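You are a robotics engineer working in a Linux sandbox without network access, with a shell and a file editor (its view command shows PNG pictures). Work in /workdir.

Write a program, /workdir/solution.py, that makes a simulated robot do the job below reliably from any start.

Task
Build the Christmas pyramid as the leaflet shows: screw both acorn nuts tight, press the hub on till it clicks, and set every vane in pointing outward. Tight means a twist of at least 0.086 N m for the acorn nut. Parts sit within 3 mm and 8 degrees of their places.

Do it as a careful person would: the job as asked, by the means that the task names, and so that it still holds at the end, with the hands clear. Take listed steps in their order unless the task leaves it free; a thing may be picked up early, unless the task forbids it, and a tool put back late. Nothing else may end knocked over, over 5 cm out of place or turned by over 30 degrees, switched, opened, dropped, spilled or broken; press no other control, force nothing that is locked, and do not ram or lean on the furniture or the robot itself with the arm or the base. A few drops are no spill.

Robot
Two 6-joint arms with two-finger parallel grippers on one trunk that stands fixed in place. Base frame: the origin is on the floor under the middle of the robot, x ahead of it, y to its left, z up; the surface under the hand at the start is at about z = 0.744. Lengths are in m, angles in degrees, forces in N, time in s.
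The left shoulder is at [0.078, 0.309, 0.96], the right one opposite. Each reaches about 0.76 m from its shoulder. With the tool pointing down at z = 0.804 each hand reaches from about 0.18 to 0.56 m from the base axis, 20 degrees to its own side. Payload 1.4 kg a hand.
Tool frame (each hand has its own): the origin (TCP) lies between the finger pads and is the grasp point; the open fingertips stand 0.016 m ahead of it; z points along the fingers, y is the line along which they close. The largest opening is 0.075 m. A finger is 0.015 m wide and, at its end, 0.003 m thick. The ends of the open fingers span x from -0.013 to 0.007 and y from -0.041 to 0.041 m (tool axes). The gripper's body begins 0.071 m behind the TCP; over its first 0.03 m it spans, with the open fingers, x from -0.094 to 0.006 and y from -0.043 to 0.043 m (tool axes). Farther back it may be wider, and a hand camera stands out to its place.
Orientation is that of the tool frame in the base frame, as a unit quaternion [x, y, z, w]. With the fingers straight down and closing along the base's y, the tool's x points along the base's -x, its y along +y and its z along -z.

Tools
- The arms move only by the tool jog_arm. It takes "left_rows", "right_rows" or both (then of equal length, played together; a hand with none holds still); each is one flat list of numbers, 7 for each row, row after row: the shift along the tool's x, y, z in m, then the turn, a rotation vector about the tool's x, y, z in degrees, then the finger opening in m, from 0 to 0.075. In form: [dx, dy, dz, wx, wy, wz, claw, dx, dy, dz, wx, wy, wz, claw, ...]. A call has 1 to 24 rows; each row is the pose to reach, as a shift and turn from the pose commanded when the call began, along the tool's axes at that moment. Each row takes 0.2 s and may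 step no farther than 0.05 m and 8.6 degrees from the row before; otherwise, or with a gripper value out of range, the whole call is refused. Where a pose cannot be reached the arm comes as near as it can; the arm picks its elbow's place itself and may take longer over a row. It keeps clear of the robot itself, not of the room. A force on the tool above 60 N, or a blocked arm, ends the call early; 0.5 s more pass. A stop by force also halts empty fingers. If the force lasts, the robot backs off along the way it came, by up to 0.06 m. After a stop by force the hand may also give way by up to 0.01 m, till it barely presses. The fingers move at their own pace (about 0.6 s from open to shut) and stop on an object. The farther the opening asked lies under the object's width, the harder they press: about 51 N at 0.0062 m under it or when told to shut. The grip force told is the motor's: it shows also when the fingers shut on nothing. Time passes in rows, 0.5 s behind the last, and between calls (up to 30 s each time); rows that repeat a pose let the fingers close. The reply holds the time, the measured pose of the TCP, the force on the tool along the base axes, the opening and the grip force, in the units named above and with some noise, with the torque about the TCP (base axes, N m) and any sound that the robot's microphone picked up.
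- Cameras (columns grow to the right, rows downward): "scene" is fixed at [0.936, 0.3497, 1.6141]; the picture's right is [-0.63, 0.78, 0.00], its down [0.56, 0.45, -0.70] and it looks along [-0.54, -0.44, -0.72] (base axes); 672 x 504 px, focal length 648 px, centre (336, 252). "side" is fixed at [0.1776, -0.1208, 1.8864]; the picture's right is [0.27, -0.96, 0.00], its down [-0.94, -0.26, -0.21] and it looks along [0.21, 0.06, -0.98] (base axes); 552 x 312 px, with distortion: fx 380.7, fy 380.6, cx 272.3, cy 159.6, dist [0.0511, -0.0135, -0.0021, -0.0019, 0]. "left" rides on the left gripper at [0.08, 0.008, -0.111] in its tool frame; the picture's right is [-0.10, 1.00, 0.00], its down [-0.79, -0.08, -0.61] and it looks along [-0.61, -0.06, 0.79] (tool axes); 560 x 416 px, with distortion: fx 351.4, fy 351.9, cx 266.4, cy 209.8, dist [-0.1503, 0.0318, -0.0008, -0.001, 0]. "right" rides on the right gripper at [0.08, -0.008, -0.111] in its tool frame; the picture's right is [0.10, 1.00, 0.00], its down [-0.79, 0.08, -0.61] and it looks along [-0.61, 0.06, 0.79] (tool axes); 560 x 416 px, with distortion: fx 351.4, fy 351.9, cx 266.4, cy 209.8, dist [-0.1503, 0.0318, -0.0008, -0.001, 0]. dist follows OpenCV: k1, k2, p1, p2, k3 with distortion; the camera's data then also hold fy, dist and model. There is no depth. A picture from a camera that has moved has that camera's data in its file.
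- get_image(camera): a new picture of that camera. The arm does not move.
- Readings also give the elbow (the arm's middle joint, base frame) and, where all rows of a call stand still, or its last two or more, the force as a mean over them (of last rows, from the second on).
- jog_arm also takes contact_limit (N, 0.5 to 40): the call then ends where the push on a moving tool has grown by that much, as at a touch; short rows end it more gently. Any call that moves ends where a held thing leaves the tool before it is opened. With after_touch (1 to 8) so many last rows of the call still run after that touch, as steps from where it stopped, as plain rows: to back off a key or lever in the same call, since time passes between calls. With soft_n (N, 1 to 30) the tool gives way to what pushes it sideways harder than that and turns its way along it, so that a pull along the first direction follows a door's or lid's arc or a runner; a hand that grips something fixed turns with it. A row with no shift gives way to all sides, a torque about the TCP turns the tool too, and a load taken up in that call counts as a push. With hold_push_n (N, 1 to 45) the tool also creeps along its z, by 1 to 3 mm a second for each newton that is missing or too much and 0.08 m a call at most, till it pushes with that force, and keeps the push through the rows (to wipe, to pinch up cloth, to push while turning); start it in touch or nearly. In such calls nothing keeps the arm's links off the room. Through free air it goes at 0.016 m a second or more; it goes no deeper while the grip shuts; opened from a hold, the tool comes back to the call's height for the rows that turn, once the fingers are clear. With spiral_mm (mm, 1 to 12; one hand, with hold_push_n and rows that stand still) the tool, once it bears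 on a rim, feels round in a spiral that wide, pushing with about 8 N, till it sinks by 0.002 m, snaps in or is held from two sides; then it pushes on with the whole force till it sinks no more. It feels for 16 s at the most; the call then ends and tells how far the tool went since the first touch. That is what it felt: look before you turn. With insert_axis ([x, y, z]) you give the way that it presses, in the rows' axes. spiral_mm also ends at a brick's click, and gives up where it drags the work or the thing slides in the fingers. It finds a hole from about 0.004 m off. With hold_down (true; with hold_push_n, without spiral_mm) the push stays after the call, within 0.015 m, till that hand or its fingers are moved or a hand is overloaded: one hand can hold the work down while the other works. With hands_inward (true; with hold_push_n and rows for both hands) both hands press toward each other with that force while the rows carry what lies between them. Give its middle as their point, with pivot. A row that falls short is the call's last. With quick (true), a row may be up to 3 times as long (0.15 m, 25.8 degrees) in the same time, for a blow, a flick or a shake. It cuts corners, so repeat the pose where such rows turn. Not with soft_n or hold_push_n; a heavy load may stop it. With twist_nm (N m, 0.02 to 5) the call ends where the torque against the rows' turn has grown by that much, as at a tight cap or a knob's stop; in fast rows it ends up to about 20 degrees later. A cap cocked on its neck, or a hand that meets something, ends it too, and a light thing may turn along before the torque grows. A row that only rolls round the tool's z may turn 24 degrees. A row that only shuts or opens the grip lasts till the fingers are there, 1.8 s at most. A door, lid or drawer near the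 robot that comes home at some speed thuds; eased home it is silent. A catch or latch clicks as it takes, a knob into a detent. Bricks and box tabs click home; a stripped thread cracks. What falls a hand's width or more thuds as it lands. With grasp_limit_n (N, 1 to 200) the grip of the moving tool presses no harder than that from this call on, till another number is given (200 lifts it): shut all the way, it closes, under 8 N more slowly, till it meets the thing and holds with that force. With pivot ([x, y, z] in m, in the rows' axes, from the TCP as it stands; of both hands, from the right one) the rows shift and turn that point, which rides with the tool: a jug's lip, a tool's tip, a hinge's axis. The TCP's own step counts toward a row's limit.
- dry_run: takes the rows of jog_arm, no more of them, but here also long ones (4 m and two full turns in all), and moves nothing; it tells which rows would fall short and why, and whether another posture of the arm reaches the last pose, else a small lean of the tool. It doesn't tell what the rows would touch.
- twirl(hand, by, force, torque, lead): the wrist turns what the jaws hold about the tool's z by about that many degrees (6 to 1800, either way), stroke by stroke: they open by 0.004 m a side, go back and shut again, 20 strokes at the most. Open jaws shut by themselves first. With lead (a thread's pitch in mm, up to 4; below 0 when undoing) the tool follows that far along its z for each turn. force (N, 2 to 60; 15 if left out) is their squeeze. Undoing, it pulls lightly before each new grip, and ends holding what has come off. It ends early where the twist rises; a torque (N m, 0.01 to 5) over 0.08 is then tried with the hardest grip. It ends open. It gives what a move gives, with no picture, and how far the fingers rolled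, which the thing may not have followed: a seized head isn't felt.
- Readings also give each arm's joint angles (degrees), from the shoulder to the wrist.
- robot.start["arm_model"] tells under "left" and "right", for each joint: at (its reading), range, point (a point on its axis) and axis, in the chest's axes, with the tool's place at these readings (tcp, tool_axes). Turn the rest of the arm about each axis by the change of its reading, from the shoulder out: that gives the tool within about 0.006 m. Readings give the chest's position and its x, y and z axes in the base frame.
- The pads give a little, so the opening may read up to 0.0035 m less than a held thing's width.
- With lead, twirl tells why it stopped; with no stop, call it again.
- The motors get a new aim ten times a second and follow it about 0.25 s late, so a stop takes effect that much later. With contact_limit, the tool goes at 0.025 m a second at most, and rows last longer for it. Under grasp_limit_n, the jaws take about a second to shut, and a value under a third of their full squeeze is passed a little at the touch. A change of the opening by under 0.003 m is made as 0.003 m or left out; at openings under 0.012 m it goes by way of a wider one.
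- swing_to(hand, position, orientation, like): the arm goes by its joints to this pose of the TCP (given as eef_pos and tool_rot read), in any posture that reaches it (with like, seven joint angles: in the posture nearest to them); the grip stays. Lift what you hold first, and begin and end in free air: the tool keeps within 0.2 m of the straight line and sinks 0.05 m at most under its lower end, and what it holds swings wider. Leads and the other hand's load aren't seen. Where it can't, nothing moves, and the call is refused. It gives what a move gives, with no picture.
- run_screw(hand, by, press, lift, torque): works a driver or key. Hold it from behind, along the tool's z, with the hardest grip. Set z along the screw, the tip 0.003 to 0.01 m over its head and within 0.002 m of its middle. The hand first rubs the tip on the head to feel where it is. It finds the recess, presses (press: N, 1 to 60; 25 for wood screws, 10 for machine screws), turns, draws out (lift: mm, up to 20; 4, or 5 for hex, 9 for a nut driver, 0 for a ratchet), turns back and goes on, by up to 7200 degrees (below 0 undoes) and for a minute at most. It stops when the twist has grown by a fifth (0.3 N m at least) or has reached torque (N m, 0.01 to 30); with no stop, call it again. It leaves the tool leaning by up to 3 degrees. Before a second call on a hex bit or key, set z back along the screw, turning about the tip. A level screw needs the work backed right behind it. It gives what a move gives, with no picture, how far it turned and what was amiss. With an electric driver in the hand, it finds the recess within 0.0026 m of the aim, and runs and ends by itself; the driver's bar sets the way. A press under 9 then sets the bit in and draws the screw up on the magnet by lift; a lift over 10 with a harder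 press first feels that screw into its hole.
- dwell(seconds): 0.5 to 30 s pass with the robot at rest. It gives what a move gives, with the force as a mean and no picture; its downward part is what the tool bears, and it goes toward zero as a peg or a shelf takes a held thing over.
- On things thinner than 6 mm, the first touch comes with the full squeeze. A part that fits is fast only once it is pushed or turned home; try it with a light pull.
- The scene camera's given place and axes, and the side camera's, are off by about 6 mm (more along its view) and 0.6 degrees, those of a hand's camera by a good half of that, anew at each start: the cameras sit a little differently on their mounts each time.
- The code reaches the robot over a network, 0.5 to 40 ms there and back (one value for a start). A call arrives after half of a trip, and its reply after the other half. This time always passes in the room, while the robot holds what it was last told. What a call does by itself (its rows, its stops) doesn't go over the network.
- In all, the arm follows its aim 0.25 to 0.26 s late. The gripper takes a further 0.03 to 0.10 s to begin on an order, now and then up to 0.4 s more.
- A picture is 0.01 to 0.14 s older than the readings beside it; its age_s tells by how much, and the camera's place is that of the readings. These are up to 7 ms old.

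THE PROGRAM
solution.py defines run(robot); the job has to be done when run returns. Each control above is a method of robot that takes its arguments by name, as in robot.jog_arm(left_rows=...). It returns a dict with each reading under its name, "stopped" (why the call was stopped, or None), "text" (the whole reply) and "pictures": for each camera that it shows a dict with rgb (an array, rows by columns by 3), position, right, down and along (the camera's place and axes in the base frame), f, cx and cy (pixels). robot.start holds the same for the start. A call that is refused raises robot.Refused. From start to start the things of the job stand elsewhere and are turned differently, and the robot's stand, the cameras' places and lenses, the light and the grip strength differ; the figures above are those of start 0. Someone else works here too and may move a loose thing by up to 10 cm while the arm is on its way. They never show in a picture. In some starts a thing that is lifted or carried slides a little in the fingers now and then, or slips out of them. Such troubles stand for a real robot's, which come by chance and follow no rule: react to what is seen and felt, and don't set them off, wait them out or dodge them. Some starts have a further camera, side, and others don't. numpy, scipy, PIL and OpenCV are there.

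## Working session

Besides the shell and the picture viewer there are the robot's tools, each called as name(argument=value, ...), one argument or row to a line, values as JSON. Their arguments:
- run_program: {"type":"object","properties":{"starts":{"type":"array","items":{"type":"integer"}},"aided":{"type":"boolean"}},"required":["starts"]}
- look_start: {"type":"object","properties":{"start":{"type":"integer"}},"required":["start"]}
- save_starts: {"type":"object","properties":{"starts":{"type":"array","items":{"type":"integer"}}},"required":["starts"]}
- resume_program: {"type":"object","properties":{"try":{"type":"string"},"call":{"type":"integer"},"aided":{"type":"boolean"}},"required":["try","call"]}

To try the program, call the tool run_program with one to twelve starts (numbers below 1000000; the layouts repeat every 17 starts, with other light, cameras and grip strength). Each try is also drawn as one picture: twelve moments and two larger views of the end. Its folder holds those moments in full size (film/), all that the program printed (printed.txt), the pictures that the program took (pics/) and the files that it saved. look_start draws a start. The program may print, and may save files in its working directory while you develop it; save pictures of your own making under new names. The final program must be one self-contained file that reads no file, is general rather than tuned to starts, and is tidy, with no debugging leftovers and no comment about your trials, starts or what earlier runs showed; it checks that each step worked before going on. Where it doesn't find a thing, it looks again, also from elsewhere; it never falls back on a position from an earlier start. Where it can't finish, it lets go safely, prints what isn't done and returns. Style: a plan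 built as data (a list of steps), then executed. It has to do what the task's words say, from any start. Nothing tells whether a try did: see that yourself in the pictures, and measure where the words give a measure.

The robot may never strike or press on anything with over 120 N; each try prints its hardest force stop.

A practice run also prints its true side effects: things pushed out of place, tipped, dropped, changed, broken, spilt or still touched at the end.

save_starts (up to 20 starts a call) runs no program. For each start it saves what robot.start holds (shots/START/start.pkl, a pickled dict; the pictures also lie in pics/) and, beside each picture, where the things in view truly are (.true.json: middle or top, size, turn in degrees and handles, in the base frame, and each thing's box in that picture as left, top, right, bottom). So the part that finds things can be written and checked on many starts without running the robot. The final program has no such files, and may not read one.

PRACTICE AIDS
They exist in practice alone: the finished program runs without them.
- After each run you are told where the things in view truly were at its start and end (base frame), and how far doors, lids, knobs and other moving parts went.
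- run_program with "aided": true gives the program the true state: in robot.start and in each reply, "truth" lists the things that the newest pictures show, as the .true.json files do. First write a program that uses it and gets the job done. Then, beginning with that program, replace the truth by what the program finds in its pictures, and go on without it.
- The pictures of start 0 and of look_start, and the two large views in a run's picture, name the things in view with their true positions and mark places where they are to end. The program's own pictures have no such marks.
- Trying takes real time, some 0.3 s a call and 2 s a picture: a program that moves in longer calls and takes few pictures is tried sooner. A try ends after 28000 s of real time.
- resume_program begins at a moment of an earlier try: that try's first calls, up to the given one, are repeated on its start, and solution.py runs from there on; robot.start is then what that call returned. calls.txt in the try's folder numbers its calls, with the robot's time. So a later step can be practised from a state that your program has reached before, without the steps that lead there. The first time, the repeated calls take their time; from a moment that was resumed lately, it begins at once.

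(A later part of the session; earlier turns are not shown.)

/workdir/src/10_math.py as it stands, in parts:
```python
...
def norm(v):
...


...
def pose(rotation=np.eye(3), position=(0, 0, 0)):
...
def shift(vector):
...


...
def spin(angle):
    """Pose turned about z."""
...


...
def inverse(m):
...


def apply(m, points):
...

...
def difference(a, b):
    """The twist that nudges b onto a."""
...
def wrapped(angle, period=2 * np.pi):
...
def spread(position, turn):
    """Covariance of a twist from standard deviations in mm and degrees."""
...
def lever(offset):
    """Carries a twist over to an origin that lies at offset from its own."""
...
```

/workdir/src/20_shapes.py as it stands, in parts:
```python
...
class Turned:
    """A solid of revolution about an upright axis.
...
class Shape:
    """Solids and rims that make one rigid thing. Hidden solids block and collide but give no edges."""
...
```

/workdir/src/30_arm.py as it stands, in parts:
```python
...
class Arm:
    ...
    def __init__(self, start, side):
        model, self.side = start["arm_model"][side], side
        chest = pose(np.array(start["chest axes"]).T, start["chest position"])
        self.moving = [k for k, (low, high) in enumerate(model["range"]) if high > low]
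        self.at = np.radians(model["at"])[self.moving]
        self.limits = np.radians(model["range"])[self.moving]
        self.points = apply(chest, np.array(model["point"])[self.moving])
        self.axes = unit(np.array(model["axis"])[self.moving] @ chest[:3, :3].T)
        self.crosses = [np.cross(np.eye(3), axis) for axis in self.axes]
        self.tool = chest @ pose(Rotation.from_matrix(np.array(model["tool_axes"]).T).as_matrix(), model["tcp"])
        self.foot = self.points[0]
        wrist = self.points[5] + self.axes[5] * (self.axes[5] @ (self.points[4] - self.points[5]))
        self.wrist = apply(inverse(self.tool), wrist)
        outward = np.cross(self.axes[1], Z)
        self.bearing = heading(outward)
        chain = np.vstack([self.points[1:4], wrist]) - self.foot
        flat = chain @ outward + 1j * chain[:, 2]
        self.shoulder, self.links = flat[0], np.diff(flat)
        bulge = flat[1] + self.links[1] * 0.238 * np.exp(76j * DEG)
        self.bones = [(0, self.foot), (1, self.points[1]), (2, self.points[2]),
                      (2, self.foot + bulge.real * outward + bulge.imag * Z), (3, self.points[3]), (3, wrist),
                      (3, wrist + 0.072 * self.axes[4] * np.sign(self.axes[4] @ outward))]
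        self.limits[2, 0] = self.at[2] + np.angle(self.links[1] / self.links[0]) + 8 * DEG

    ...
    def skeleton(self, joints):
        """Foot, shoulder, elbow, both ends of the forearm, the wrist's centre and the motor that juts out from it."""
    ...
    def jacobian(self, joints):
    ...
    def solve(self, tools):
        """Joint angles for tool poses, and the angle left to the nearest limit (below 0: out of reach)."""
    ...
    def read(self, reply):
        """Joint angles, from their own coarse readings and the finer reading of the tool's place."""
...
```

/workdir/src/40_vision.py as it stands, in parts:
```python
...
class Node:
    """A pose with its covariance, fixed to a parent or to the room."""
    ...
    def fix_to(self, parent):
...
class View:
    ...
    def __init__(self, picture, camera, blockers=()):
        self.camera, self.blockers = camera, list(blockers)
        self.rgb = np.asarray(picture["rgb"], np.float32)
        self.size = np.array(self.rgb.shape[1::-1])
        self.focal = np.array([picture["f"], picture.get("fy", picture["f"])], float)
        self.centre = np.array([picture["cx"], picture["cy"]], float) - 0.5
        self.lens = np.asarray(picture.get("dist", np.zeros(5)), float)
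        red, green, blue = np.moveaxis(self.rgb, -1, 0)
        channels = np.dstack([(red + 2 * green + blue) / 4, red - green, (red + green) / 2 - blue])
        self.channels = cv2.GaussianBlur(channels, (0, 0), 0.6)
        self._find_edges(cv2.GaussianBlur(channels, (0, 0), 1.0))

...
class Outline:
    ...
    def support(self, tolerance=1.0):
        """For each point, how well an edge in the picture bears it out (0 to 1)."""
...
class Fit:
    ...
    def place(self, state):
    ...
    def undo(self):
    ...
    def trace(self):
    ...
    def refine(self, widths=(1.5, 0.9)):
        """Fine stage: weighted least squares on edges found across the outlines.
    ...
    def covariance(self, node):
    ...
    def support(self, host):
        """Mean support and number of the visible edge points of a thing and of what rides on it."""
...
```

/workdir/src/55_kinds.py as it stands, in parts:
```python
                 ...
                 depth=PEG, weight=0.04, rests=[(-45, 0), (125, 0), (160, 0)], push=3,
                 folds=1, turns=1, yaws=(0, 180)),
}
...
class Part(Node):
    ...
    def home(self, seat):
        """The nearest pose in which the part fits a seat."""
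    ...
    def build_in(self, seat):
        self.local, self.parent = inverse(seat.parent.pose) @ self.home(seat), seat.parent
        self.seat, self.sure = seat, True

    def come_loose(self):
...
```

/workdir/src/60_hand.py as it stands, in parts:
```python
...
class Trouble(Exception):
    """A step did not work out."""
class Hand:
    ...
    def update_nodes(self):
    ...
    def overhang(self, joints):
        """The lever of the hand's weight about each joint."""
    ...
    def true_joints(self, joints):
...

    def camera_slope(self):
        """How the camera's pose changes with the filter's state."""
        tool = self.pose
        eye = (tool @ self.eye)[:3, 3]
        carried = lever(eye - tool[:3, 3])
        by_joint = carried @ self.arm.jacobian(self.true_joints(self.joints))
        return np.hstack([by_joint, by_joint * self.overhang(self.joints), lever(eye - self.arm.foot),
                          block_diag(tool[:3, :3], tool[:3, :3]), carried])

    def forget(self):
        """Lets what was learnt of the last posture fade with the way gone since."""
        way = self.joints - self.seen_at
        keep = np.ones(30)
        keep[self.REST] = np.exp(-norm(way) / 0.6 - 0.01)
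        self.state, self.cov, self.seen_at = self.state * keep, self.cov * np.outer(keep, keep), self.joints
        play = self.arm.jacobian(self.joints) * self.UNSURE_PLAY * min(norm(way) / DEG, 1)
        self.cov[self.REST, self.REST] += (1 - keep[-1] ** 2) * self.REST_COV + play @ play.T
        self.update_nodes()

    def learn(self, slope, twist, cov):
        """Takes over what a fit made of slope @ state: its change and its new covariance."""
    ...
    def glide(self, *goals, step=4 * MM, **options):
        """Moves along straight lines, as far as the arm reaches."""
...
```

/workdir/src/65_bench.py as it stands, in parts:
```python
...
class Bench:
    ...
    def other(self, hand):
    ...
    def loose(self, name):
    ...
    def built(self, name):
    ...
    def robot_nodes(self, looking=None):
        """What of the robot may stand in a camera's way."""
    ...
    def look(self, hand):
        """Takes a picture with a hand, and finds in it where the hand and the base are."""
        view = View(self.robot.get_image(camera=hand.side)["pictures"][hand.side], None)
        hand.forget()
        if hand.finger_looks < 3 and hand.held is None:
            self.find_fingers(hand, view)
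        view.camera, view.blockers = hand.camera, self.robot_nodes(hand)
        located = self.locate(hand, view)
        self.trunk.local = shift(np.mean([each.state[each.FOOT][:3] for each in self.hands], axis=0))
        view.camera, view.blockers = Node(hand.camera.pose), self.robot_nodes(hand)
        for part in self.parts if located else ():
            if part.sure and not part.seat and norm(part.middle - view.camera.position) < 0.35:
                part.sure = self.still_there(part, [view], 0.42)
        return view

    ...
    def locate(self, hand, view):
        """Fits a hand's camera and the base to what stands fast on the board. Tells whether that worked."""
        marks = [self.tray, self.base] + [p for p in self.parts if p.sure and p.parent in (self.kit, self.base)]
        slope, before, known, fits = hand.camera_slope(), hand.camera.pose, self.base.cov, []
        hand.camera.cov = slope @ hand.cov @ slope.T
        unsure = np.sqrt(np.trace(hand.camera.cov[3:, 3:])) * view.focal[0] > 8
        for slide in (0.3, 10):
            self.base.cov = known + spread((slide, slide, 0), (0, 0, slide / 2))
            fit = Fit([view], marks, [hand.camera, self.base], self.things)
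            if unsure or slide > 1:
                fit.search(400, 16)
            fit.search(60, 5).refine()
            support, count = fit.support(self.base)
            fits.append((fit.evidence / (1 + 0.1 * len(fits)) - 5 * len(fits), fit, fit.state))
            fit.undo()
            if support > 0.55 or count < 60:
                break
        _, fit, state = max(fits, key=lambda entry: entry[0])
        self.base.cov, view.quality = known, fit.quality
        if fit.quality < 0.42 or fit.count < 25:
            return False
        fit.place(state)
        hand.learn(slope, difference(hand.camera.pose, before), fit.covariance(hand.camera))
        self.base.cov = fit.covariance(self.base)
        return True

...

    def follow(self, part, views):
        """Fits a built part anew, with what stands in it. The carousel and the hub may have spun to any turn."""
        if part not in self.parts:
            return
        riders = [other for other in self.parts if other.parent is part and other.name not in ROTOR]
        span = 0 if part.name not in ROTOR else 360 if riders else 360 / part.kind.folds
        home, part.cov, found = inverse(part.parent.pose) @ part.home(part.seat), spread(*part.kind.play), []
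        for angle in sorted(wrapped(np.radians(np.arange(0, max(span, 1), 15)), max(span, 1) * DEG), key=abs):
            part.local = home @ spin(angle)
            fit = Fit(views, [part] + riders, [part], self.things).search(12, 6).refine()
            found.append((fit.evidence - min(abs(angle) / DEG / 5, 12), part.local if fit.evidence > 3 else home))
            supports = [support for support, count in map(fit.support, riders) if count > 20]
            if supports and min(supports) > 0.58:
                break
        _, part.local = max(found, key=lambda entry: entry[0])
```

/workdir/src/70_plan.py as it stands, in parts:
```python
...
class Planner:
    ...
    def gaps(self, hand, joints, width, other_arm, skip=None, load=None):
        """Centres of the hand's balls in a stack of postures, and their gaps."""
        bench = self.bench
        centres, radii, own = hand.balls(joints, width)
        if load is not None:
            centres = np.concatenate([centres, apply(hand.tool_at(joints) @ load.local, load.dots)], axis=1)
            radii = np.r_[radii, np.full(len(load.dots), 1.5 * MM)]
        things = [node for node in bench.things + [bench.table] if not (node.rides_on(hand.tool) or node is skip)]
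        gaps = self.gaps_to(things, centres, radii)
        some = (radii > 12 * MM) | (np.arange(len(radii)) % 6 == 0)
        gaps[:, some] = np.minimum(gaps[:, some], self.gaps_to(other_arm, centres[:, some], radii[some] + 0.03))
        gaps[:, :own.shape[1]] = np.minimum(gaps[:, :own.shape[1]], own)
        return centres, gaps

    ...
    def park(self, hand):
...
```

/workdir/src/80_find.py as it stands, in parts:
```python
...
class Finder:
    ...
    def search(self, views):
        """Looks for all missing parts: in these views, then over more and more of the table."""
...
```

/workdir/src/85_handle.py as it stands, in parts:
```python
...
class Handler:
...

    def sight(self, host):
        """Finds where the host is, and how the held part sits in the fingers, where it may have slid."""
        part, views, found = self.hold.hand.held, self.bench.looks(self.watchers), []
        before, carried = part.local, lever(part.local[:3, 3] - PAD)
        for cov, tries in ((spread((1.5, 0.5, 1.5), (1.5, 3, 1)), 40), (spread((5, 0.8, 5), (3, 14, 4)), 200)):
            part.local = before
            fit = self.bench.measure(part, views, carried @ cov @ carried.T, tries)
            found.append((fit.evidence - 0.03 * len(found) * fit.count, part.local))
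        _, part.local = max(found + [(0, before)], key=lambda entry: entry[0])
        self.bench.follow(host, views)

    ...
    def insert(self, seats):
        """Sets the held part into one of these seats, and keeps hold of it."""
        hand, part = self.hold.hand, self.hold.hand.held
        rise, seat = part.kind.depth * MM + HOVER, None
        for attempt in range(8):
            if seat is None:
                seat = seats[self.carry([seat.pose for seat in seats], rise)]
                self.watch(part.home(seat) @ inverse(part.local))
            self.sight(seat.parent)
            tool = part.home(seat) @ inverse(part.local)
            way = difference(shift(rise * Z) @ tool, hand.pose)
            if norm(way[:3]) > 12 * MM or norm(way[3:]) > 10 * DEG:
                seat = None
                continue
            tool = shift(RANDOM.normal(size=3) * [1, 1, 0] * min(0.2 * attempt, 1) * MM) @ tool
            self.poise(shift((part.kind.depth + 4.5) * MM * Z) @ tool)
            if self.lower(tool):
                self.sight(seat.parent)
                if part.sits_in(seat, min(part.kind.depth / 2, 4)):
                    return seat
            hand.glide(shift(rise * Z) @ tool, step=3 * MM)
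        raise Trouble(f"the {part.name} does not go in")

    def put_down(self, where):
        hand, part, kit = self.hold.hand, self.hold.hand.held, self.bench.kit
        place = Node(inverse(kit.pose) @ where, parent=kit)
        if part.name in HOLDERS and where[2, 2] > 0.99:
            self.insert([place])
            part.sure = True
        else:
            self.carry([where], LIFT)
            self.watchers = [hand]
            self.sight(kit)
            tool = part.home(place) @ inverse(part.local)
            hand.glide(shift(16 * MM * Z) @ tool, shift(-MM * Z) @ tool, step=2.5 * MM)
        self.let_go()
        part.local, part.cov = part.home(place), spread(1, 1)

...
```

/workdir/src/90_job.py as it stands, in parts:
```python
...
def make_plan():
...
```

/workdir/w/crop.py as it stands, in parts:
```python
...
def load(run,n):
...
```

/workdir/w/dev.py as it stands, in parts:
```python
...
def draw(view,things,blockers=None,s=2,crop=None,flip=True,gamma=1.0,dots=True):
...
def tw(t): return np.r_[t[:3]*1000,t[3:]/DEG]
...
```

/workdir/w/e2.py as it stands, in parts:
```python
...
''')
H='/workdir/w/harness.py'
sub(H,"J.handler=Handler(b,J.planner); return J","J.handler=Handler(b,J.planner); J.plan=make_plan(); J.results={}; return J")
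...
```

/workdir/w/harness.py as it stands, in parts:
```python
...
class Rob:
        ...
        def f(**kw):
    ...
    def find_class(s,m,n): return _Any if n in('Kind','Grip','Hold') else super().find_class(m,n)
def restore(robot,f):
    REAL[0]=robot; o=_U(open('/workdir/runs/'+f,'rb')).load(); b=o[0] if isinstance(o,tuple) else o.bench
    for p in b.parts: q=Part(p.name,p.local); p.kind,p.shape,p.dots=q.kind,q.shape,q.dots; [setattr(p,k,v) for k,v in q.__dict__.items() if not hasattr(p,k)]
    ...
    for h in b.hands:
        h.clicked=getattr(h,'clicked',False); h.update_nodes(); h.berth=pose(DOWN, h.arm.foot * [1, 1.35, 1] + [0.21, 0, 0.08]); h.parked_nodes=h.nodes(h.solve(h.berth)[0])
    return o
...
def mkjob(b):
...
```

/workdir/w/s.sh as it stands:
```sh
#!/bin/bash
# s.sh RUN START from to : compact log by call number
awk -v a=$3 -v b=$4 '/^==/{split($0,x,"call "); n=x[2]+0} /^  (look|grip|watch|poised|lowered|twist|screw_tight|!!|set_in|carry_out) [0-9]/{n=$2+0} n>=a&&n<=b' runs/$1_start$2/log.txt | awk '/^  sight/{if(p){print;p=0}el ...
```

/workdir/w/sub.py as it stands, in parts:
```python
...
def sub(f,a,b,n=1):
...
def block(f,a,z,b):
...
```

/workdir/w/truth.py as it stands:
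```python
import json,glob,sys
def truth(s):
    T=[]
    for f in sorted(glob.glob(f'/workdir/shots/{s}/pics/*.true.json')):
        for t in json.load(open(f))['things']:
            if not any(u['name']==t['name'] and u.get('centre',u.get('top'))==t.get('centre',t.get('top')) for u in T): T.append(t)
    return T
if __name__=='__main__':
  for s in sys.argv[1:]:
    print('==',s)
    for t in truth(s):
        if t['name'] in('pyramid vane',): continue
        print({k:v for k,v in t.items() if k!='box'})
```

```bash
cd /workdir; cp -r src bak/src_c7; cd w; cat sub.py; cat > e1.py <<'E'
from sub import *
s=open('/workdir/src/65_bench.py').read()
i=s.index('    def follow(self, part, views):')
s=s[:i]+'''    def follow(self, part, views):
        """Fits a built part anew, with what stands in it, and with the hand that took the last view.

        The carousel and the hub may have spun, and up by the hub a hand sees little else to tell its place by.
        """
        if part not in self.parts:
            return
        hand, found = views[-1].hand, []
        riders = [other for other in self.parts if other.parent is part and other.name not in ROTOR]
        span = 0 if part.name not in ROTOR else 360 if riders else 360 / part.kind.folds
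        home, part.cov = inverse(part.parent.pose) @ part.home(part.seat), spread(*part.kind.play)
        views[-1].camera, before = hand.camera, hand.camera.local
        slope = hand.loosen(spread(2.5, 0.3) if part.name == "hub" else 0)
        for angle in sorted(wrapped(np.radians(np.arange(0, max(span, 1), 15)), max(span, 1) * DEG), key=abs):
            part.local, hand.camera.local = home @ spin(angle), before
            if found and hand.held and any(norm(rider.position - hand.held.position) < 9 * MM for rider in riders):
                continue
            fit = Fit(views, [part] + riders, [part, hand.camera], self.things).search(30, 8).refine()
            found.append((fit.evidence - min(abs(angle) / DEG / 3, 20), fit))
            supports = [support for support, count in map(fit.support, riders) if count > 20]
            if supports and min(supports) > 0.48 and fit.quality > 0.58:
                break
        _, fit = max(found, key=lambda entry: entry[0])
        part.local, hand.camera.local = home, before
        if fit.evidence > 3:
            fit.place(fit.state)
            hand.learn(slope, difference(hand.camera.pose, before), fit.covariance(hand.camera))
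        views[-1].camera = Node(hand.camera.pose)
'''
open('/workdir/src/65_bench.py','w').write(s)
sub(65,'''        view.camera, view.blockers = hand.camera, self.robot_nodes(hand)
''','''        view.hand, view.camera, view.blockers = hand, hand.camera, self.robot_nodes(hand)
''')
sub(65,'''        slope, before, known, fits = hand.camera_slope(), hand.camera.pose, self.base.cov, []
        hand.camera.cov = slope @ hand.cov @ slope.T
''','''        slope, before, known, fits = hand.loosen(), hand.camera.pose, self.base.cov, []
''')
sub(40,'''        self.camera, self.blockers = camera, list(blockers)
''','''        self.camera, self.blockers, self.hand = camera, list(blockers), None
''')
block(60,'    def camera_slope(self):','    def forget(self):','''    def loosen(self, doubt=0):
        """Frees the camera's node for a fit, as far as its pose is unsure. Gives that pose's slope by the state."""
        tool, eye = self.pose, self.camera.position
        carried = lever(eye - tool[:3, 3])
        by_joint = carried @ self.arm.jacobian(self.true_joints(self.joints))
        slope = np.hstack([by_joint, by_joint * self.overhang(self.joints), lever(eye - self.arm.foot),
                           block_diag(tool[:3, :3], tool[:3, :3]), carried])
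        self.cov[self.REST, self.REST] += doubt
        self.camera.cov = slope @ self.cov @ slope.T
        return slope

''')
sub(30,'0.238 * np.exp(76j','0.16 * np.exp(76j')
sub(85,'''        before, carried = part.local, lever(part.local[:3, 3] - PAD)
''','''        before, carried = part.local, lever(part.local[:3, 3] - PAD)
        self.bench.follow(host, views)
''')
sub(85,'''key=lambda entry: entry[0])
        self.bench.follow(host, views)
''','''key=lambda entry: entry[0])
''')
E
python e1.py; grep -n "camera_slope" ../src/*.py *.py | head; grep -n "def view_of" -A22 ../src/80_find.py
```

```text
import glob
def sub(f,a,b,n=1):
    f=glob.glob(f'/workdir/src/{f}*')[0] if isinstance(f,int) else f
    s=open(f).read(); assert a in s,(f,a); open(f,'w').write(s.replace(a,b) if n==0 else s.replace(a,b,n))
def block(f,a,z,b):
    f=glob.glob(f'/workdir/src/{f}*')[0] if isinstance(f,int) else f
    s=open(f).read(); i=s.index(a); j=s.index(z,i+1) if z else len(s); open(f,'w').write(s[:i]+b+s[j:])
e1.py:37:sub(65,'''        slope, before, known, fits = hand.camera_slope(), hand.camera.pose, self.base.cov, []
e1.py:44:block(60,'    def camera_slope(self):','    def forget(self):','''    def loosen(self, doubt=0):
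179:    def view_of(self, target, distance, steep, swing, hands=None):
180-        """A view of the target from the hand that gets the best one, as a list."""
181-        options = [(hand, *self.planner.viewpoint(hand, target, distance, steep, swing)) for hand in hands or self.bench.hands]
182-        hand, tool, cost = min(options, key=lambda option: option[2] + 20 * norm(target - option[0].arm.foot))
183-        if cost == np.inf:
184-            return []
185-        hand.opening = OPEN
186-        with contextlib.suppress(Trouble):
187-            self.planner.go(hand, tool)
188-        return [self.bench.look(hand)]
189-
190-    def sweep(self, stops, hands=None):
191-        return [view for x, y, *how in stops for view in self.view_of(apply(self.bench.kit.pose, [x * MM, y * MM, 0]), *how, hands)]
192-
193-    def inspect(self, part):
194-        """Looks at a loose part from two sides, and strikes it off if it is not there. Gives the views."""
195-        target = apply(part.pose, np.array(part.kind.patch.point) * MM)
196-        views = [view for how in ((45, -40), (62, 40))
197-                 for view in self.view_of(target, 0.21 + 1.2 * part.shape.radius, *how)]
198-        self.bench.parts.remove(part)
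199-        merit, found = self.examine(part.name, target, views, [part.pose])
200-        if merit > self.LIKELY:
201-            found.sure = True
```

```bash
cd /workdir/w; python - <<'E'
from sub import *
sub('/workdir/w/harness.py','''        h.clicked=getattr''','''        fixarm(h); h.clicked=getattr''')
sub('/workdir/w/harness.py','''def restore(robot,f):''','''def fixarm(h):
    a=h.arm; wrist=apply(a.tool,a.wrist); outward=np.cross(a.axes[1],Z); bulge=a.shoulder+a.links[0]+a.links[1]*0.16*np.exp(76j*DEG)
    a.bones=[(0,a.foot),(1,a.points[1]),(2,a.points[2]),(2,a.foot+bulge.real*outward+bulge.imag*Z),(3,a.points[3]),(3,wrist),(3,wrist+0.072*a.axes[4]*np.sign(a.axes[4]@outward))]
    L=norm(np.diff(a.skeleton(h.joints),axis=0))/MM
    h.links=[Shape([Turned([(0.6*r,-r),(r,-0.4*r),(r,l+0.4*r),(0.6*r,l+r)])]) for r,l in zip(LINK_RADII,L)]
def restore(robot,f):''')
E
cat > t38.py <<'E'
# replay sights of vane steps: t38.py RUNDIR
from harness import *
import re
d=sys.argv[1]; log=open(f'/workdir/runs/{d}/log.txt').read()
steps=[(int(m[2]),m[1]) for m in re.finditer(r'== (.*) attempt \d+ call (\d+)',log)]+[(9999,'')]
N=sorted(int(f[-8:-4]) for f in glob.glob(f'/workdir/runs/{d}/v[0-9][0-9][0-9][0-9].pkl'))
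lim=int(sys.argv[2]); only=[int(a) for a in sys.argv[3:]]
for (a,name),(z,_) in zip(steps,steps[1:]):
    if name!='set in vane' or a>=lim: continue
    first=None; cnt=0
    for n in [n for n in N if a<n<z and n+1 in N and n-1 not in N]:
        if only and n not in only: continue
        b,_=restore(None,f'{d}/ck_{a}.pkl')
        (v0,P),(v1,_)=[pickle.load(open(f'/workdir/runs/{d}/v{k:04d}.pkl','rb')) for k in(n,n+1)]
        if len(P)!=len(b.parts)+2: continue
        b.base.local=inverse(b.kit.pose)@P[1][1]; hub=b.built('hub')[0]; car=b.built('carousel')[0]
        W={id(p):w for p,(_,w) in zip(b.parts,P[2:])}; car.local=inverse(b.base.pose)@W[id(car)]
        side=re.search(r'look %d (.)'%(n+1),log)[1]; h=b.hands[side=='r']
        h.joints=h.solve(v1.camera.pose@inverse(h.eye),6)[0]; h.update_nodes(); h.cov*=0.3; v1.hand=h; v0.camera=Node(v0.camera.pose)
        held=[p for p in b.loose('vane') if norm(W[id(p)][:3,3]-hub.position)<.05]
        if not held: continue
        p=held[0]; p.fix_to(None); p.local=W[id(p)]
        if norm(p.position-h.pose[:3,3])>.045: continue
        cnt+=1
        if cnt>4: break
        p.fix_to(h.tool); h.held=p
        if first is not None: p.local=first
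        J=mkjob(b); J.handler.hold=Hold(h,None,None); b.looks=lambda w:[v0,v1]
        h0,u0,p0=h.pose,hub.pose,p.local; t=time.process_time(); J.handler.sight(hub); t=time.process_time()-t; first=p.local
        R=[q for q in b.parts if q.parent is hub]; f=Fit([v0,v1],[hub]+R+[p],[hub],b.things); f.trace()
        seat=min([hub.pose@s for s in make_plan()[-2].seats],key=lambda s:norm(s[:3,3]-p.position))
        print(n,side,'hand',np.round(tw(difference(h.pose,h0))[:3],1),'hub',np.round(tw(difference(hub.pose,u0))[[0,1,2,5]],1),'part',np.round(tw(difference(p.local,p0))[[0,2,4]],1),'rel',np.round(tw(difference(p.pose,seat))[:3],1),*['%.2f'%f.support(q)[0] for q in [hub]+R+[p]],'%.1fs'%t)
        if only: cv2.imwrite('a.png',np.hstack([draw(v,[b.tray,b.base]+b.parts,s=1.5,gamma=.8) for v in(v0,v1)]))
E
export OMP_NUM_THREADS=1 OPENBLAS_NUM_THREADS=1; (python t38.py 034_start36 950 > o1.txt & python t38.py 034_start42 1050 > o2.txt; wait); cat o1.txt o2.txt | sed -E 's/ +/ /g; s/\[ /[/g'
```

```text
776 l hand [0.4 -0.8 0.2] hub [0.4 -0.2 1.2 0.2] part [0.5 -0.3 0.1] rel [1.6 -2.7 25.9] 0.81 0.74 0.4s
785 l hand [0.1 -0. 0.1] hub [0.8 -0.7 1. -0. ] part [-0.4 0.5 -0.5] rel [0.3 -0.4 0.7] 0.78 0.71 0.5s
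801 l hand [0.8 -1.6 -1.8] hub [-0. -0.8 0.9 -1.8] part [0.4 -1.4 -0.2] rel [0.2 -1.5 24. ] 0.49 0.47 0.76 2.5s
813 l hand [1.3 -1.6 -0.5] hub [2. -1.7 0.7 -3.6] part [-0.3 0.8 0.4] rel [-1.3 0.2 1.1] 0.59 0.47 0.72 2.4s
816 l hand [1.1 -2. -1.1] hub [0.1 -1.1 0.4 -1.2] part [-0.1 0.2 -0.4] rel [1.3 0.6 22.4] 0.61 0.47 0.78 0.4s
823 l hand [1.8 -0.4 -1.2] hub [2.1 -1. 0.8 -1.3] part [-0.5 0.7 0.5] rel [-0. 0.1 0.7] 0.57 0.55 0.75 0.3s
852 r hand [4.8 5.6 -3.1] hub [0.3 0.1 0.6 -0.6] part [0.4 -0.9 -0.3] rel [8.2 2.2 20.3] 0.54 0.77 0.39 0.65 3.4s
861 r hand [3.6 6.4 -2.4] hub [0.4 0.1 0.5 -0.4] part [0.4 -0.9 -0. ] rel [-0.9 2.9 23.5] 0.56 0.78 0.42 0.69 0.5s
868 r hand [0.8 4.5 -2.1] hub [1.5 -0.6 0.3 -0.7] part [0.3 -0.9 0.1] rel [0.9 0.1 -0. ] 0.51 0.62 0.55 0.67 0.4s
871 r hand [4. 5.5 -2.9] hub [0.3 -0.1 0.4 -1.5] part [-0.5 1.3 -0.2] rel [2.6 -0.2 20. ] 0.54 0.76 0.37 0.69 0.5s
923 r hand [6.7 2.8 -1.9] hub [0.9 0. -1.3 -0.5] part [-0.3 0.6 -0.4] rel [6.7 6.8 23.7] 0.52 0.56 0.59 0.46 0.65 4.1s
932 r hand [5.7 2. -2.6] hub [0.3 0. -1.4 -0.2] part [0.3 -0.6 0.2] rel [7.8 1.9 21.5] 0.52 0.55 0.60 0.46 0.62 0.5s
940 r hand [2. 3.3 -3. ] hub [0.7 -0.3 -1.3 0.4] part [0.3 -0.7 -1.4] rel [5.1 2.9 20.7] 0.55 0.54 0.64 0.58 0.70 0.4s
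948 r hand [0.9 1.8 -2.7] hub [1.2 -0.9 -1.1 0.9] part [1.3 -2.2 0.9] rel [0.5 -0.5 -0.1] 0.50 0.48 0.55 0.48 0.63 0.4s
887 r hand [0.6 -0.6 -0.4] hub [0.5 -0.1 1. -0.2] part [-0. -0.2 -0.1] rel [3.1 -3.6 25.1] 0.80 0.76 0.4s
896 r hand [0.4 -0.1 -0.7] hub [1.1 -0.2 1.1 0.8] part [-0.3 0.3 -0. ] rel [-0.1 0.4 1. ] 0.79 0.77 0.5s
914 r hand [0.1 1. 0.6] hub [-0.1 -1.2 1.2 -0.2] part [-0.1 0. -0.6] rel [-1.4 3.6 23. ] 0.60 0.47 0.75 2.6s
922 r hand [0.1 -5.7 0. ] hub [-0.1 -1.8 2.7 0.4] part [0.4 0.9 0.5] rel [-0.4 -0.4 0.4] 0.56 0.43 0.65 1.0s
925 r hand [0.3 -3.5 -0.1] hub [-0.6 -0.2 2.2 0.1] part [-0. -1.2 0.6] rel [-0.6 -1.2 21.7] 0.57 0.45 0.70 2.6s
933 r hand [0.3 -0.6 0.3] hub [1.2 -0.9 2. 1.3] part [0.4 0. -0.6] rel [-0.8 0.1 0.6] 0.58 0.42 0.73 2.4s
986 r hand [0.1 0.7 -1.4] hub [0.6 0.5 -0.7 -1.6] part [0.5 -1.3 0.6] rel [1.1 -0.1 24. ] 0.54 0.37 0.78 0.72 0.5s
995 r hand [0.2 1.3 -2. ] hub [1.9 0.6 -1.1 -1.7] part [0.7 -1.2 -0.6] rel [-0.3 -0.4 0.2] 0.51 0.50 0.50 0.70 0.4s
1021 r hand [-0. -0.5 -0.9] hub [-0. -0.4 -1.3 -0.2] part [-0.1 -0.3 0.4] rel [-0.1 -3.1 27.7] 0.51 0.55 0.39 0.58 0.76 4.4s
1030 r hand [-0.2 0.1 -1.2] hub [-0.1 -1.1 -1.4 0.3] part [-0. 0.2 -0.3] rel [-0.4 0.3 -0. ] 0.51 0.48 0.37 0.62 0.75 2.9s
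1056 r hand [0. -0.2 -1.8] hub [0.1 0.9 -0.1 -1.8] part [0.2 -1.1 0.2] rel [-2.3 -2.6 26.2] 0.49 0.69 0.54 0.65 0.26 0.66 5.4s
```

```bash
cd /workdir/w; python - <<'E'
from sub import *
block(65,'        hand, found = views[-1].hand, []',None,'''        hand, found = views[-1].hand, []
        riders = [other for other in self.parts if other.parent is part and other.name not in ROTOR]
        span = 0 if part.name not in ROTOR else 360 if riders else 360 / part.kind.folds
        free, views[-1].camera = [hand.camera, part] + riders, hand.camera
        slope = hand.loosen(spread(2.5, 0.3) if part.name == "hub" else 0)
        for each in free[1:]:
            each.build_in(each.seat)
        unspun, home = Fit(views, [], free, []), part.local
        for angle in sorted(wrapped(np.radians(np.arange(0, max(span, 1), 15)), max(span, 1) * DEG), key=abs):
            unspun.undo()
            part.local = home @ spin(angle)
            if found and hand.held and any(norm(rider.position - hand.held.position) < 9 * MM for rider in riders):
                continue
            fit = Fit(views, free[1:], free, self.things).search(30, 8).refine()
            found.append((fit.evidence - min(abs(angle) / DEG / 3, 20), fit))
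            supports = [support for support, count in map(fit.support, riders) if count > 20]
            if supports and min(supports) > 0.48 and fit.quality > 0.58:
                break
        _, fit = max(found, key=lambda entry: entry[0])
        unspun.undo()
        if fit.evidence > 3:
            fit.place(fit.state)
            hand.learn(slope, difference(hand.camera.pose, fit.priors[0]), fit.covariance(hand.camera))
        views[-1].camera = Node(hand.camera.pose)
''')
sub(65,"        if part not in self.parts:\n","        if part not in self.parts or not views:\n")
sub(55,"        self.seat, self.sure = seat, True\n","        self.seat, self.sure, self.cov = seat, True, spread(*self.kind.play)\n")
sub(55,"folds=1, turns=1, yaws=(0, 180)),","folds=1, turns=1, yaws=(0, 180), play=(0.3, 2)),")
E
export OMP_NUM_THREADS=1 OPENBLAS_NUM_THREADS=1; (python t38.py 034_start36 950 > o1.txt & python t38.py 034_start42 1050 > o2.txt; wait); cat o1.txt o2.txt | sed -E 's/ +/ /g; s/\[ /[/g'
```

```text
776 l hand [0.4 -0.8 0.2] hub [0.4 -0.2 1.2 0.2] part [0.5 -0.3 0.1] rel [1.6 -2.7 25.8] 0.80 0.74 0.4s
785 l hand [0.1 -0. 0.1] hub [0.8 -0.7 1. -0. ] part [-0.4 0.5 -0.5] rel [0.3 -0.4 0.6] 0.78 0.70 0.5s
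801 l hand [-0. -0.9 -1. ] hub [-0. -0.1 0.5 0.2] part [-0. -0.3 -0.1] rel [0.8 -1.8 24.2] 0.74 0.75 0.81 0.3s
813 l hand [1.6 0.4 -1.4] hub [1.5 -0.7 0.4 -0.2] part [0. 0.1 0.3] rel [0.6 0.1 0.1] 0.73 0.74 0.77 0.3s
816 l hand [1.1 -0.4 -1.9] hub [-0.1 -0.3 0.4 -0.1] part [0. -0.1 -0.1] rel [2.1 0.9 21.4] 0.74 0.76 0.80 0.3s
823 l hand [2.7 0.5 -1.8] hub [2.2 -0.7 0.6 -0.5] part [-0.3 0.4 0.2] rel [0.7 0.3 -0. ] 0.72 0.73 0.78 0.3s
852 r hand [5.3 5.6 -2.1] hub [0.5 -0. 0.5 0. ] part [0.4 -0.5 -0.1] rel [8.5 2.5 20.9] 0.78 0.82 0.77 0.68 0.4s
861 r hand [4.2 6.2 -1.3] hub [0.7 -0.1 0.4 -0.2] part [0.3 -0.6 -0.1] rel [-0.7 3.3 24.2] 0.76 0.80 0.75 0.70 0.3s
868 r hand [0.9 4.5 -0.9] hub [1.9 -0.2 0.4 -0.3] part [-0. -0.5 0. ] rel [0.4 0.7 0.5] 0.71 0.74 0.68 0.73 0.4s
871 r hand [4.6 5.3 -1.9] hub [0.6 -0.3 0.3 -1.3] part [-0.2 0.9 -0.1] rel [2.7 0.2 20.5] 0.75 0.80 0.73 0.71 0.4s
923 r hand [7. 3.6 -1.9] hub [0.7 -0.5 -0.8 -0.9] part [-0.2 0.3 -1. ] rel [6.6 7.7 23.6] 0.73 0.73 0.77 0.74 0.67 0.4s
932 r hand [6.6 3.4 -2.6] hub [0.2 -0.6 -0.9 0.2] part [0.7 -1.1 0.1] rel [8.1 2.8 21.4] 0.78 0.77 0.84 0.78 0.67 0.4s
940 r hand [2.3 2.9 -1.3] hub [0.7 -1. -1.1 0.7] part [0.2 -0.4 -0.1] rel [4.8 2.5 22.4] 0.78 0.79 0.83 0.77 0.70 0.4s
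948 r hand [0.4 1.2 -1.7] hub [1.2 -1.2 -0.9 1.1] part [0.6 -1. 0. ] rel [0.2 -0.3 0.5] 0.74 0.73 0.78 0.73 0.63 0.3s
887 r hand [0.6 -0.6 -0.4] hub [0.5 -0.1 1. -0.2] part [-0. -0.2 -0.1] rel [3.1 -3.6 25.1] 0.81 0.76 0.4s
896 r hand [0.4 -0.1 -0.7] hub [1.1 -0.2 1.1 0.8] part [-0.3 0.3 -0. ] rel [-0.1 0.4 1. ] 0.79 0.77 0.4s
914 r hand [0.3 0.8 0.4] hub [-0.2 -1.4 1.6 -0.5] part [-0.1 -0.1 -0.6] rel [-1.1 3.6 22.4] 0.72 0.71 0.74 0.3s
922 r hand [1.4 -5.1 0.3] hub [0.8 -0.4 3.6 -0.6] part [0.2 0.9 0.7] rel [0.3 -0.8 -0.3] 0.68 0.66 0.67 0.3s
925 r hand [0.4 -3.9 -0.1] hub [-0.7 -0.7 2.7 -0.4] part [0. -0.9 0.5] rel [-0.2 -1.1 21. ] 0.71 0.71 0.73 0.3s
933 r hand [0.4 -1.1 0.4] hub [1.1 -0.9 2.4 0.8] part [-0.2 0.9 -1.3] rel [0.9 -0.3 -0.3] 0.68 0.67 0.71 0.3s
986 r hand [0.5 0.2 -0.5] hub [0.5 -0.1 -0.9 -1. ] part [0.1 -0.4 -0.1] rel [1.9 0.6 24.6] 0.78 0.74 0.85 0.79 0.4s
995 r hand [-0.4 0.3 -0.5] hub [1.5 0.4 -0.6 -0.7] part [0.5 -0.7 0.2] rel [0.3 0.1 0.2] 0.77 0.77 0.79 0.76 0.4s
1021 r hand [0.5 -0.6 -0.3] hub [-0.8 -0.9 -0.7 1. ] part [-0.2 0.1 -0.2] rel [1.3 -2.8 27.9] 0.72 0.84 0.65 0.78 0.81 0.4s
1030 r hand [-0.5 0.3 -1. ] hub [-0.9 -1. -1.1 1.4] part [0.3 -0.4 0.5] rel [0.5 -0.5 0. ] 0.72 0.79 0.66 0.78 0.71 0.4s
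1056 r hand [0.6 0.1 -0.2] hub [-1. 0.2 0.4 0.2] part [0.1 -0.3 0. ] rel [-0.2 -1.4 26.7] 0.72 0.74 0.73 0.80 0.70 0.78 0.4s
```

```bash
cd /workdir/w; cat t37.py | head -30; export OMP_NUM_THREADS=1 OPENBLAS_NUM_THREADS=1; timeout 550 python t37.py 034 | head -40
```

```text
from crop import *
import re
for d in sorted(glob.glob('/workdir/runs/%s_*'%sys.argv[1])):
    L=open(d+'/log.txt').read(); run=sys.argv[1]+'.'+d.split('start')[-1]
    b,_=restore(None,d.split('/')[-1]+'/'+os.path.basename(sorted(glob.glob(d+'/ck_*'))[-1]))
    for m in re.finditer(r'watch (\d+) 2.*\n(?:.*\n)??  look (\d+) (.).*\n(?:.*\n)??  look (\d+) (.)',L):
        e=L.find('lowered',m.end()); bad='other arm' in L[m.start()-300:e]; lean='leant' in L[m.start()-300:e]
        try: V=[load(run,m[k])[0] for k in(2,4)]
        except: continue
        H=[b.hands[m[k]=='r'] for k in(3,5)]; Q=[h.solve(v.camera.pose@inverse(h.eye))[0] for h,v in zip(H,V)]
        (c0,r0,_),(c1,r1,_)=[h.balls(q[None],w) for h,q,w in zip(H,Q,(.075,.02))]
        D=norm(c0[0][:,None]-c1[0])-r0[:,None]-r1; i,j=np.unravel_index(D.argmin(),D.shape)
        print('BAD' if bad else 'ok','LEAN' if lean else '',run,m[1],m[3],'%.0f'%(D.min()/MM),i,j,'links %.0f'%(D[156:,156:].min()/MM),np.round(Q[0]/DEG) if bad else '')
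BAD  034.34 53 l -12 177 161 links -12 [ 79.  27.  92.  39. 130.  59.]
BAD  034.34 173 l -13 177 161 links -13 [ 78.  27.  91.  39. 129.  59.]
BAD  034.34 289 l -13 177 161 links -13 [ 78.  27.  91.  39. 130.  59.]
BAD  034.34 397 l -13 177 161 links -13 [ 78.  28.  91.  40. 129.  59.]
ok  034.34 508 l 102 141 177 links 190 
ok  034.34 535 l 63 141 3 links 110 
ok  034.34 557 r 38 141 177 links 110 
ok  034.34 583 l 79 141 23 links 228 
ok  034.34 608 l 55 123 3 links 88 
ok  034.34 638 l 37 141 23 links 163 
ok  034.34 660 r -4 75 177 links 80 
ok  034.34 686 l 67 141 11 links 140 
ok  034.34 710 r 82 1 0 links 128 
ok  034.34 743 l 76 75 23 links 115 
ok  034.34 774 l 21 177 168 links 21 
ok  034.34 898 r 49 57 23 links 83 
ok  034.34 1041 l 64 141 3 links 104 
ok  034.34 1077 l 71 177 167 links 71 
ok  034.34 1104 l 50 75 3 links 77 
ok  034.34 1131 l 83 75 3 links 89 
ok  034.34 1167 l 100 141 163 links 117 
BAD  034.34 1203 l 39 177 165 links 39 [ 69.  31.  52.  67. 125.  47.]
BAD  034.34 1240 l 36 177 165 links 36 [ 70.  32.  52.  66. 125.  47.]
BAD  034.34 1286 l 30 177 166 links 30 [ 69.  33.  51.  66. 125.  47.]
BAD  034.34 1316 l 13 177 163 links 13 [ 76.  33.  57.  65. 128.  54.]
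BAD LEAN 034.34 1354 l 29 177 165 links 29 [ 70.  34.  50.  66. 125.  47.]
ok  034.34 1384 l 61 75 23 links 74 
BAD  034.35 50 r -15 75 177 links 77 [ -6.  28.  91.  63.  49. -81.]
ok  034.35 109 r 53 2 23 links 195 
ok  034.35 138 l 75 141 3 links 151 
ok  034.35 165 l 56 75 23 links 92 
ok  034.35 188 r 56 75 23 links 222 
ok  034.35 217 r 2 75 177 links 89 
ok  034.35 267 r 0 75 177 links 89 
ok  034.35 295 r 31 141 177 links 98 
ok  034.35 318 r 80 75 0 links 177 
ok  034.35 340 r 53 75 12 links 92 
ok  034.35 371 l 59 75 23 links 110 
ok  034.35 400 r 62 75 23 links 224 
ok  034.35 527 r 67 75 177 links 130 
```

```bash
cd /workdir/w; export OMP_NUM_THREADS=1 OPENBLAS_NUM_THREADS=1; python t37.py 034 | grep BAD | awk '{printf "%s ", $0; print ""}' | sed -E 's/ \[.*//' | tail -n +11; sed -i 's/\*0.16\*/*0.238*/' harness.py; echo; python t37.py 034 | grep BAD | sed -E 's/ \[.*//; s/BAD +//; s/LEAN //' | awk '{printf "%s ", $4}'
```

```text
BAD  034.39 49 r -10 75 177 links 77
BAD LEAN 034.39 147 l 3 177 167 links 3
BAD  034.39 435 r 1 75 177 links 89
BAD  034.40 70 r -5 75 177 links 81
BAD  034.40 246 r 32 177 165 links 32
BAD  034.47 44 r -5 75 177 links 91
BAD  034.48 60 r -13 75 177 links 79

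-12 -13 -13 -13 39 37 32 13 32 -15 -10 11 1 -5 33 -5 -13 
```

```bash
cd /workdir/w; sed -i 's/\*0.238\*/*0.16*/' harness.py; python - <<'E'
from sub import *
sub(70,"radii[some] + 0.03))","1.5 * radii[some] + 0.03))")
sub(85,'''            hand.glide(shift(rise * Z) @ tool, step=3 * MM)
        raise Trouble(f"the {part.name} does not go in")''','''            if "other arm" in hand.reply["text"]:
                self.work_alone()
            hand.glide(shift(rise * Z) @ tool, step=3 * MM)
        raise Trouble(f"the {part.name} does not go in")''')
sub(85,'''        self.watchers = [hand]
        self.planner.park(self.bench.other(hand))
''','''        self.work_alone()
''')
sub(85,'''    def sight(self, host):''','''    def work_alone(self):
        self.watchers = [self.hold.hand]
        self.planner.park(self.bench.other(self.hold.hand))

    def sight(self, host):''')
E
cd ..; grep -m3 -B3 -A8 "other arm" runs/034_start34/log.txt | cut -c1-170 | head -24; X="look" w/s.sh 034 44 60 125 | head -50
```

```text
  sight carousel q 0.80 773 [ 0.8 -0.   0.1  0.1 -0.3 -0.3] 0.82/212 0.78/561
  sight carousel q 0.80 773 [ 0.9 -0.   0.1  0.1 -0.3 -0.3] 0.82/212 0.78/561
  poised 61 [-0.5  0.6 -0.5  0.1  0.1  0. ]
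  !! 63 jog_arm ['right hand out of reach, approached as far as the arm can: row 7 (row 7: the arm would meet the other arm; short by 0.003 m and 0.0 degrees)']
  !! 64 jog_arm ['right hand out of reach, approached as far as the arm can: row 2 (row 2: the arm would meet the other arm; short by 0.004 m and 1.0 degrees)']
  !! 65 jog_arm ['right hand out of reach, approached as far as the arm can: row 1 (row 1: the arm would meet the other arm; short by 0.003 m and 1.0 degrees)']
  lowered 65 False [-0.2 -1.1 10.8  0.1  0.1 -0.2] w 12.7 g 26.7 F [-0.7  0.7 -0.7] T [ 0.02  0.03 -0.03]
  look 67 l q 0.81 [ 0.   0.1 -0.1  0.   0.  -0. ] base [ 1.9 -0.3 -0.1] 
  look 68 r q 0.75 [ 0.8  0.4 -0.1  0.  -0.1 -0. ] base [-1.8  0.4 -0. ] 
  sight carousel q 0.81 773 [-0.3  0.   0.4  0.  -0.2  0. ] 0.84/213 0.78/560
  sight carousel q 0.80 772 [-0.3  0.   0.4  0.  -0.2  0. ] 0.84/213 0.78/559
  poised 75 [-1.  -3.  -2.2 -0.7 -0.1 -0. ]
  !! 78 jog_arm ['right hand out of reach, approached as far as the arm can: row 7 (row 7: the arm would meet the other arm; short by 0.003 m and 0.0 degrees)']
  lowered 78 False [ 1.  -3.8 19.9 -1.1 -0.6 -0.1] w 12.7 g 26.7 F [-1.4  0.3  3. ] T [ 0.05  0.03 -0.01]
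 pick spruce q 0.57 112 [-0.1 -0.4 0 0.2 0 -0.2]
 grip 64 [-0.4 0.8 0.5 0.1 0 0] w 23.0
 watch 69 2 angle 91 dist 406
 sight spruce q 0.74 134 [-0.4 0 0.1 0 0.7 0] 0.80/47 0.66/87
 follow carousel [-0.1 -0.2 0.1 -0.1 0 -0.1] [-0.1 -0.2 21.1]
 poised 73 [0.3 -0.2 -1.3 -0.1 0 0.2]
 lowered 75 True [0.1 -0.9 -0.6 -0.2 0.2 0.1] w 23.0
 sight spruce q 0.74 118 [-0.2 -0.1 -0.2 0.3 -0.3 0.1] 0.74/32 0.69/86
 follow carousel [0.1 0 0.1 0 -1.7 0.4] [0 -0.2 21.2]
 sits [0.1 -0.3 0.2 -0.3 2.2 0]
 follow carousel [0.1 -0.1 -0.2 0 1.8 -0.1] [0.1 -0.3 21.]
 still_there spruce q 0.71 169 [-0.2 -0.3 -0.3 0.1 0.1 0] 0.80/57 0.64/112
== set in angel attempt 0 call 81 t 182
 choose take angel L pose 0 grip 1 yaw 165 lean -21 cost 3.4
 pick angel q 0.77 77 [-0.5 -0.7 -0.1 0 -0.2 0]
 grip 88 [0.7 -0.8 1.1 -0.3 0 0] w 23.0
 watch 92 2 angle 64 dist 320
 sight angel q 0.74 119 [1. -1.6 -0.6 7.6 1.8 4.9] 0.70/53 0.73/66
 follow carousel [0 0.6 0 0.4 0.1 1.8] [0.1 0.3 21.]
 poised 95 [0.4 -0.4 4.1 -1.6 -2.6 0]
 lowered 96 False [-0.3 -1.6 12.1 -1.4 -2.1 -0.1] w 22.7
 sight angel q 0.72 117 [-0.2 0.2 0.2 -0.4 -0.1 -0.2] 0.68/54 0.75/63
 follow carousel [0.1 -0.4 -0.1 0 0.1 -1.5] [0.3 -0.1 20.9]
 poised 98 [-3.1 3. 0.1 -1. -1.5 0]
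 lowered 98 False [-3.8 3.5 10.6 -1. -1.5 0] w 22.7
 sight angel q 0.74 121 [0 0.1 -0.1 -0.1 0 0] 0.69/57 0.74/64
 follow carousel [0.1 -0.1 0 0 0 0.1] [0.4 -0.2 20.9]
 poised 100 [-3. 3. 0.1 -0.9 -1.4 0]
 lowered 100 False [-3.6 3.5 10.6 -0.9 -1.4 0] w 22.7
 sight angel q 0.73 123 [-0.1 0 -0.1 0 -0.1 0] 0.68/57 0.76/66
 follow carousel [0 -0.1 0 0 0 -0.1] [0.4 -0.2 20.9]
 poised 102 [-2.5 3.2 0.1 -1. -1.4 0]
 lowered 102 False [-3.2 3.6 10.6 -1. -1.4 0] w 22.7
 sight angel q 0.74 121 [0 0 0 -0.1 -0.1 0] 0.69/57 0.78/64
 follow carousel [0 0 0 0 0 0.2] [0.4 -0.2 20.9]
 poised 104 [-2.3 3.1 0.1 -0.9 -1.4 0]
 lowered 104 False [-3. 3.5 10.6 -0.9 -1.4 0] w 22.7
 sight angel q 0.73 121 [0.1 0 0 0 0.1 0] 0.69/55 0.75/66
 follow carousel [0 0 0 0 0 -0.1] [0.4 -0.3 20.9]
 poised 106 [-4. 4.4 0.1 -1.1 -1.4 0]
 lowered 106 False [-4.6 4.9 10.6 -1.1 -1.4 0] w 22.7
 sight angel q 0.75 120 [-0.1 0 -0.1 -0.1 -0.2 -0.1] 0.69/57 0.78/63
 follow carousel [0 0 0 0 0 -0.1] [0.4 -0.3 20.9]
 poised 108 [-3. 3. 0.2 -0.9 -1.3 0]
 lowered 108 False [-3.6 3.4 10.7 -0.9 -1.3 0] w 22.7
 sight angel q 0.73 121 [0 0 0 0 0 0] 0.68/57 0.76/64
 follow carousel [0 0 0 0 -0.1 0.1] [0.4 -0.3 20.9]
 poised 110 [-3.1 1.1 0.1 -0.9 -1.3 0]
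 lowered 110 False [-3.7 1.5 10.6 -0.9 -1.3 0] w 22.7
set in angel: the angel does not go in
```

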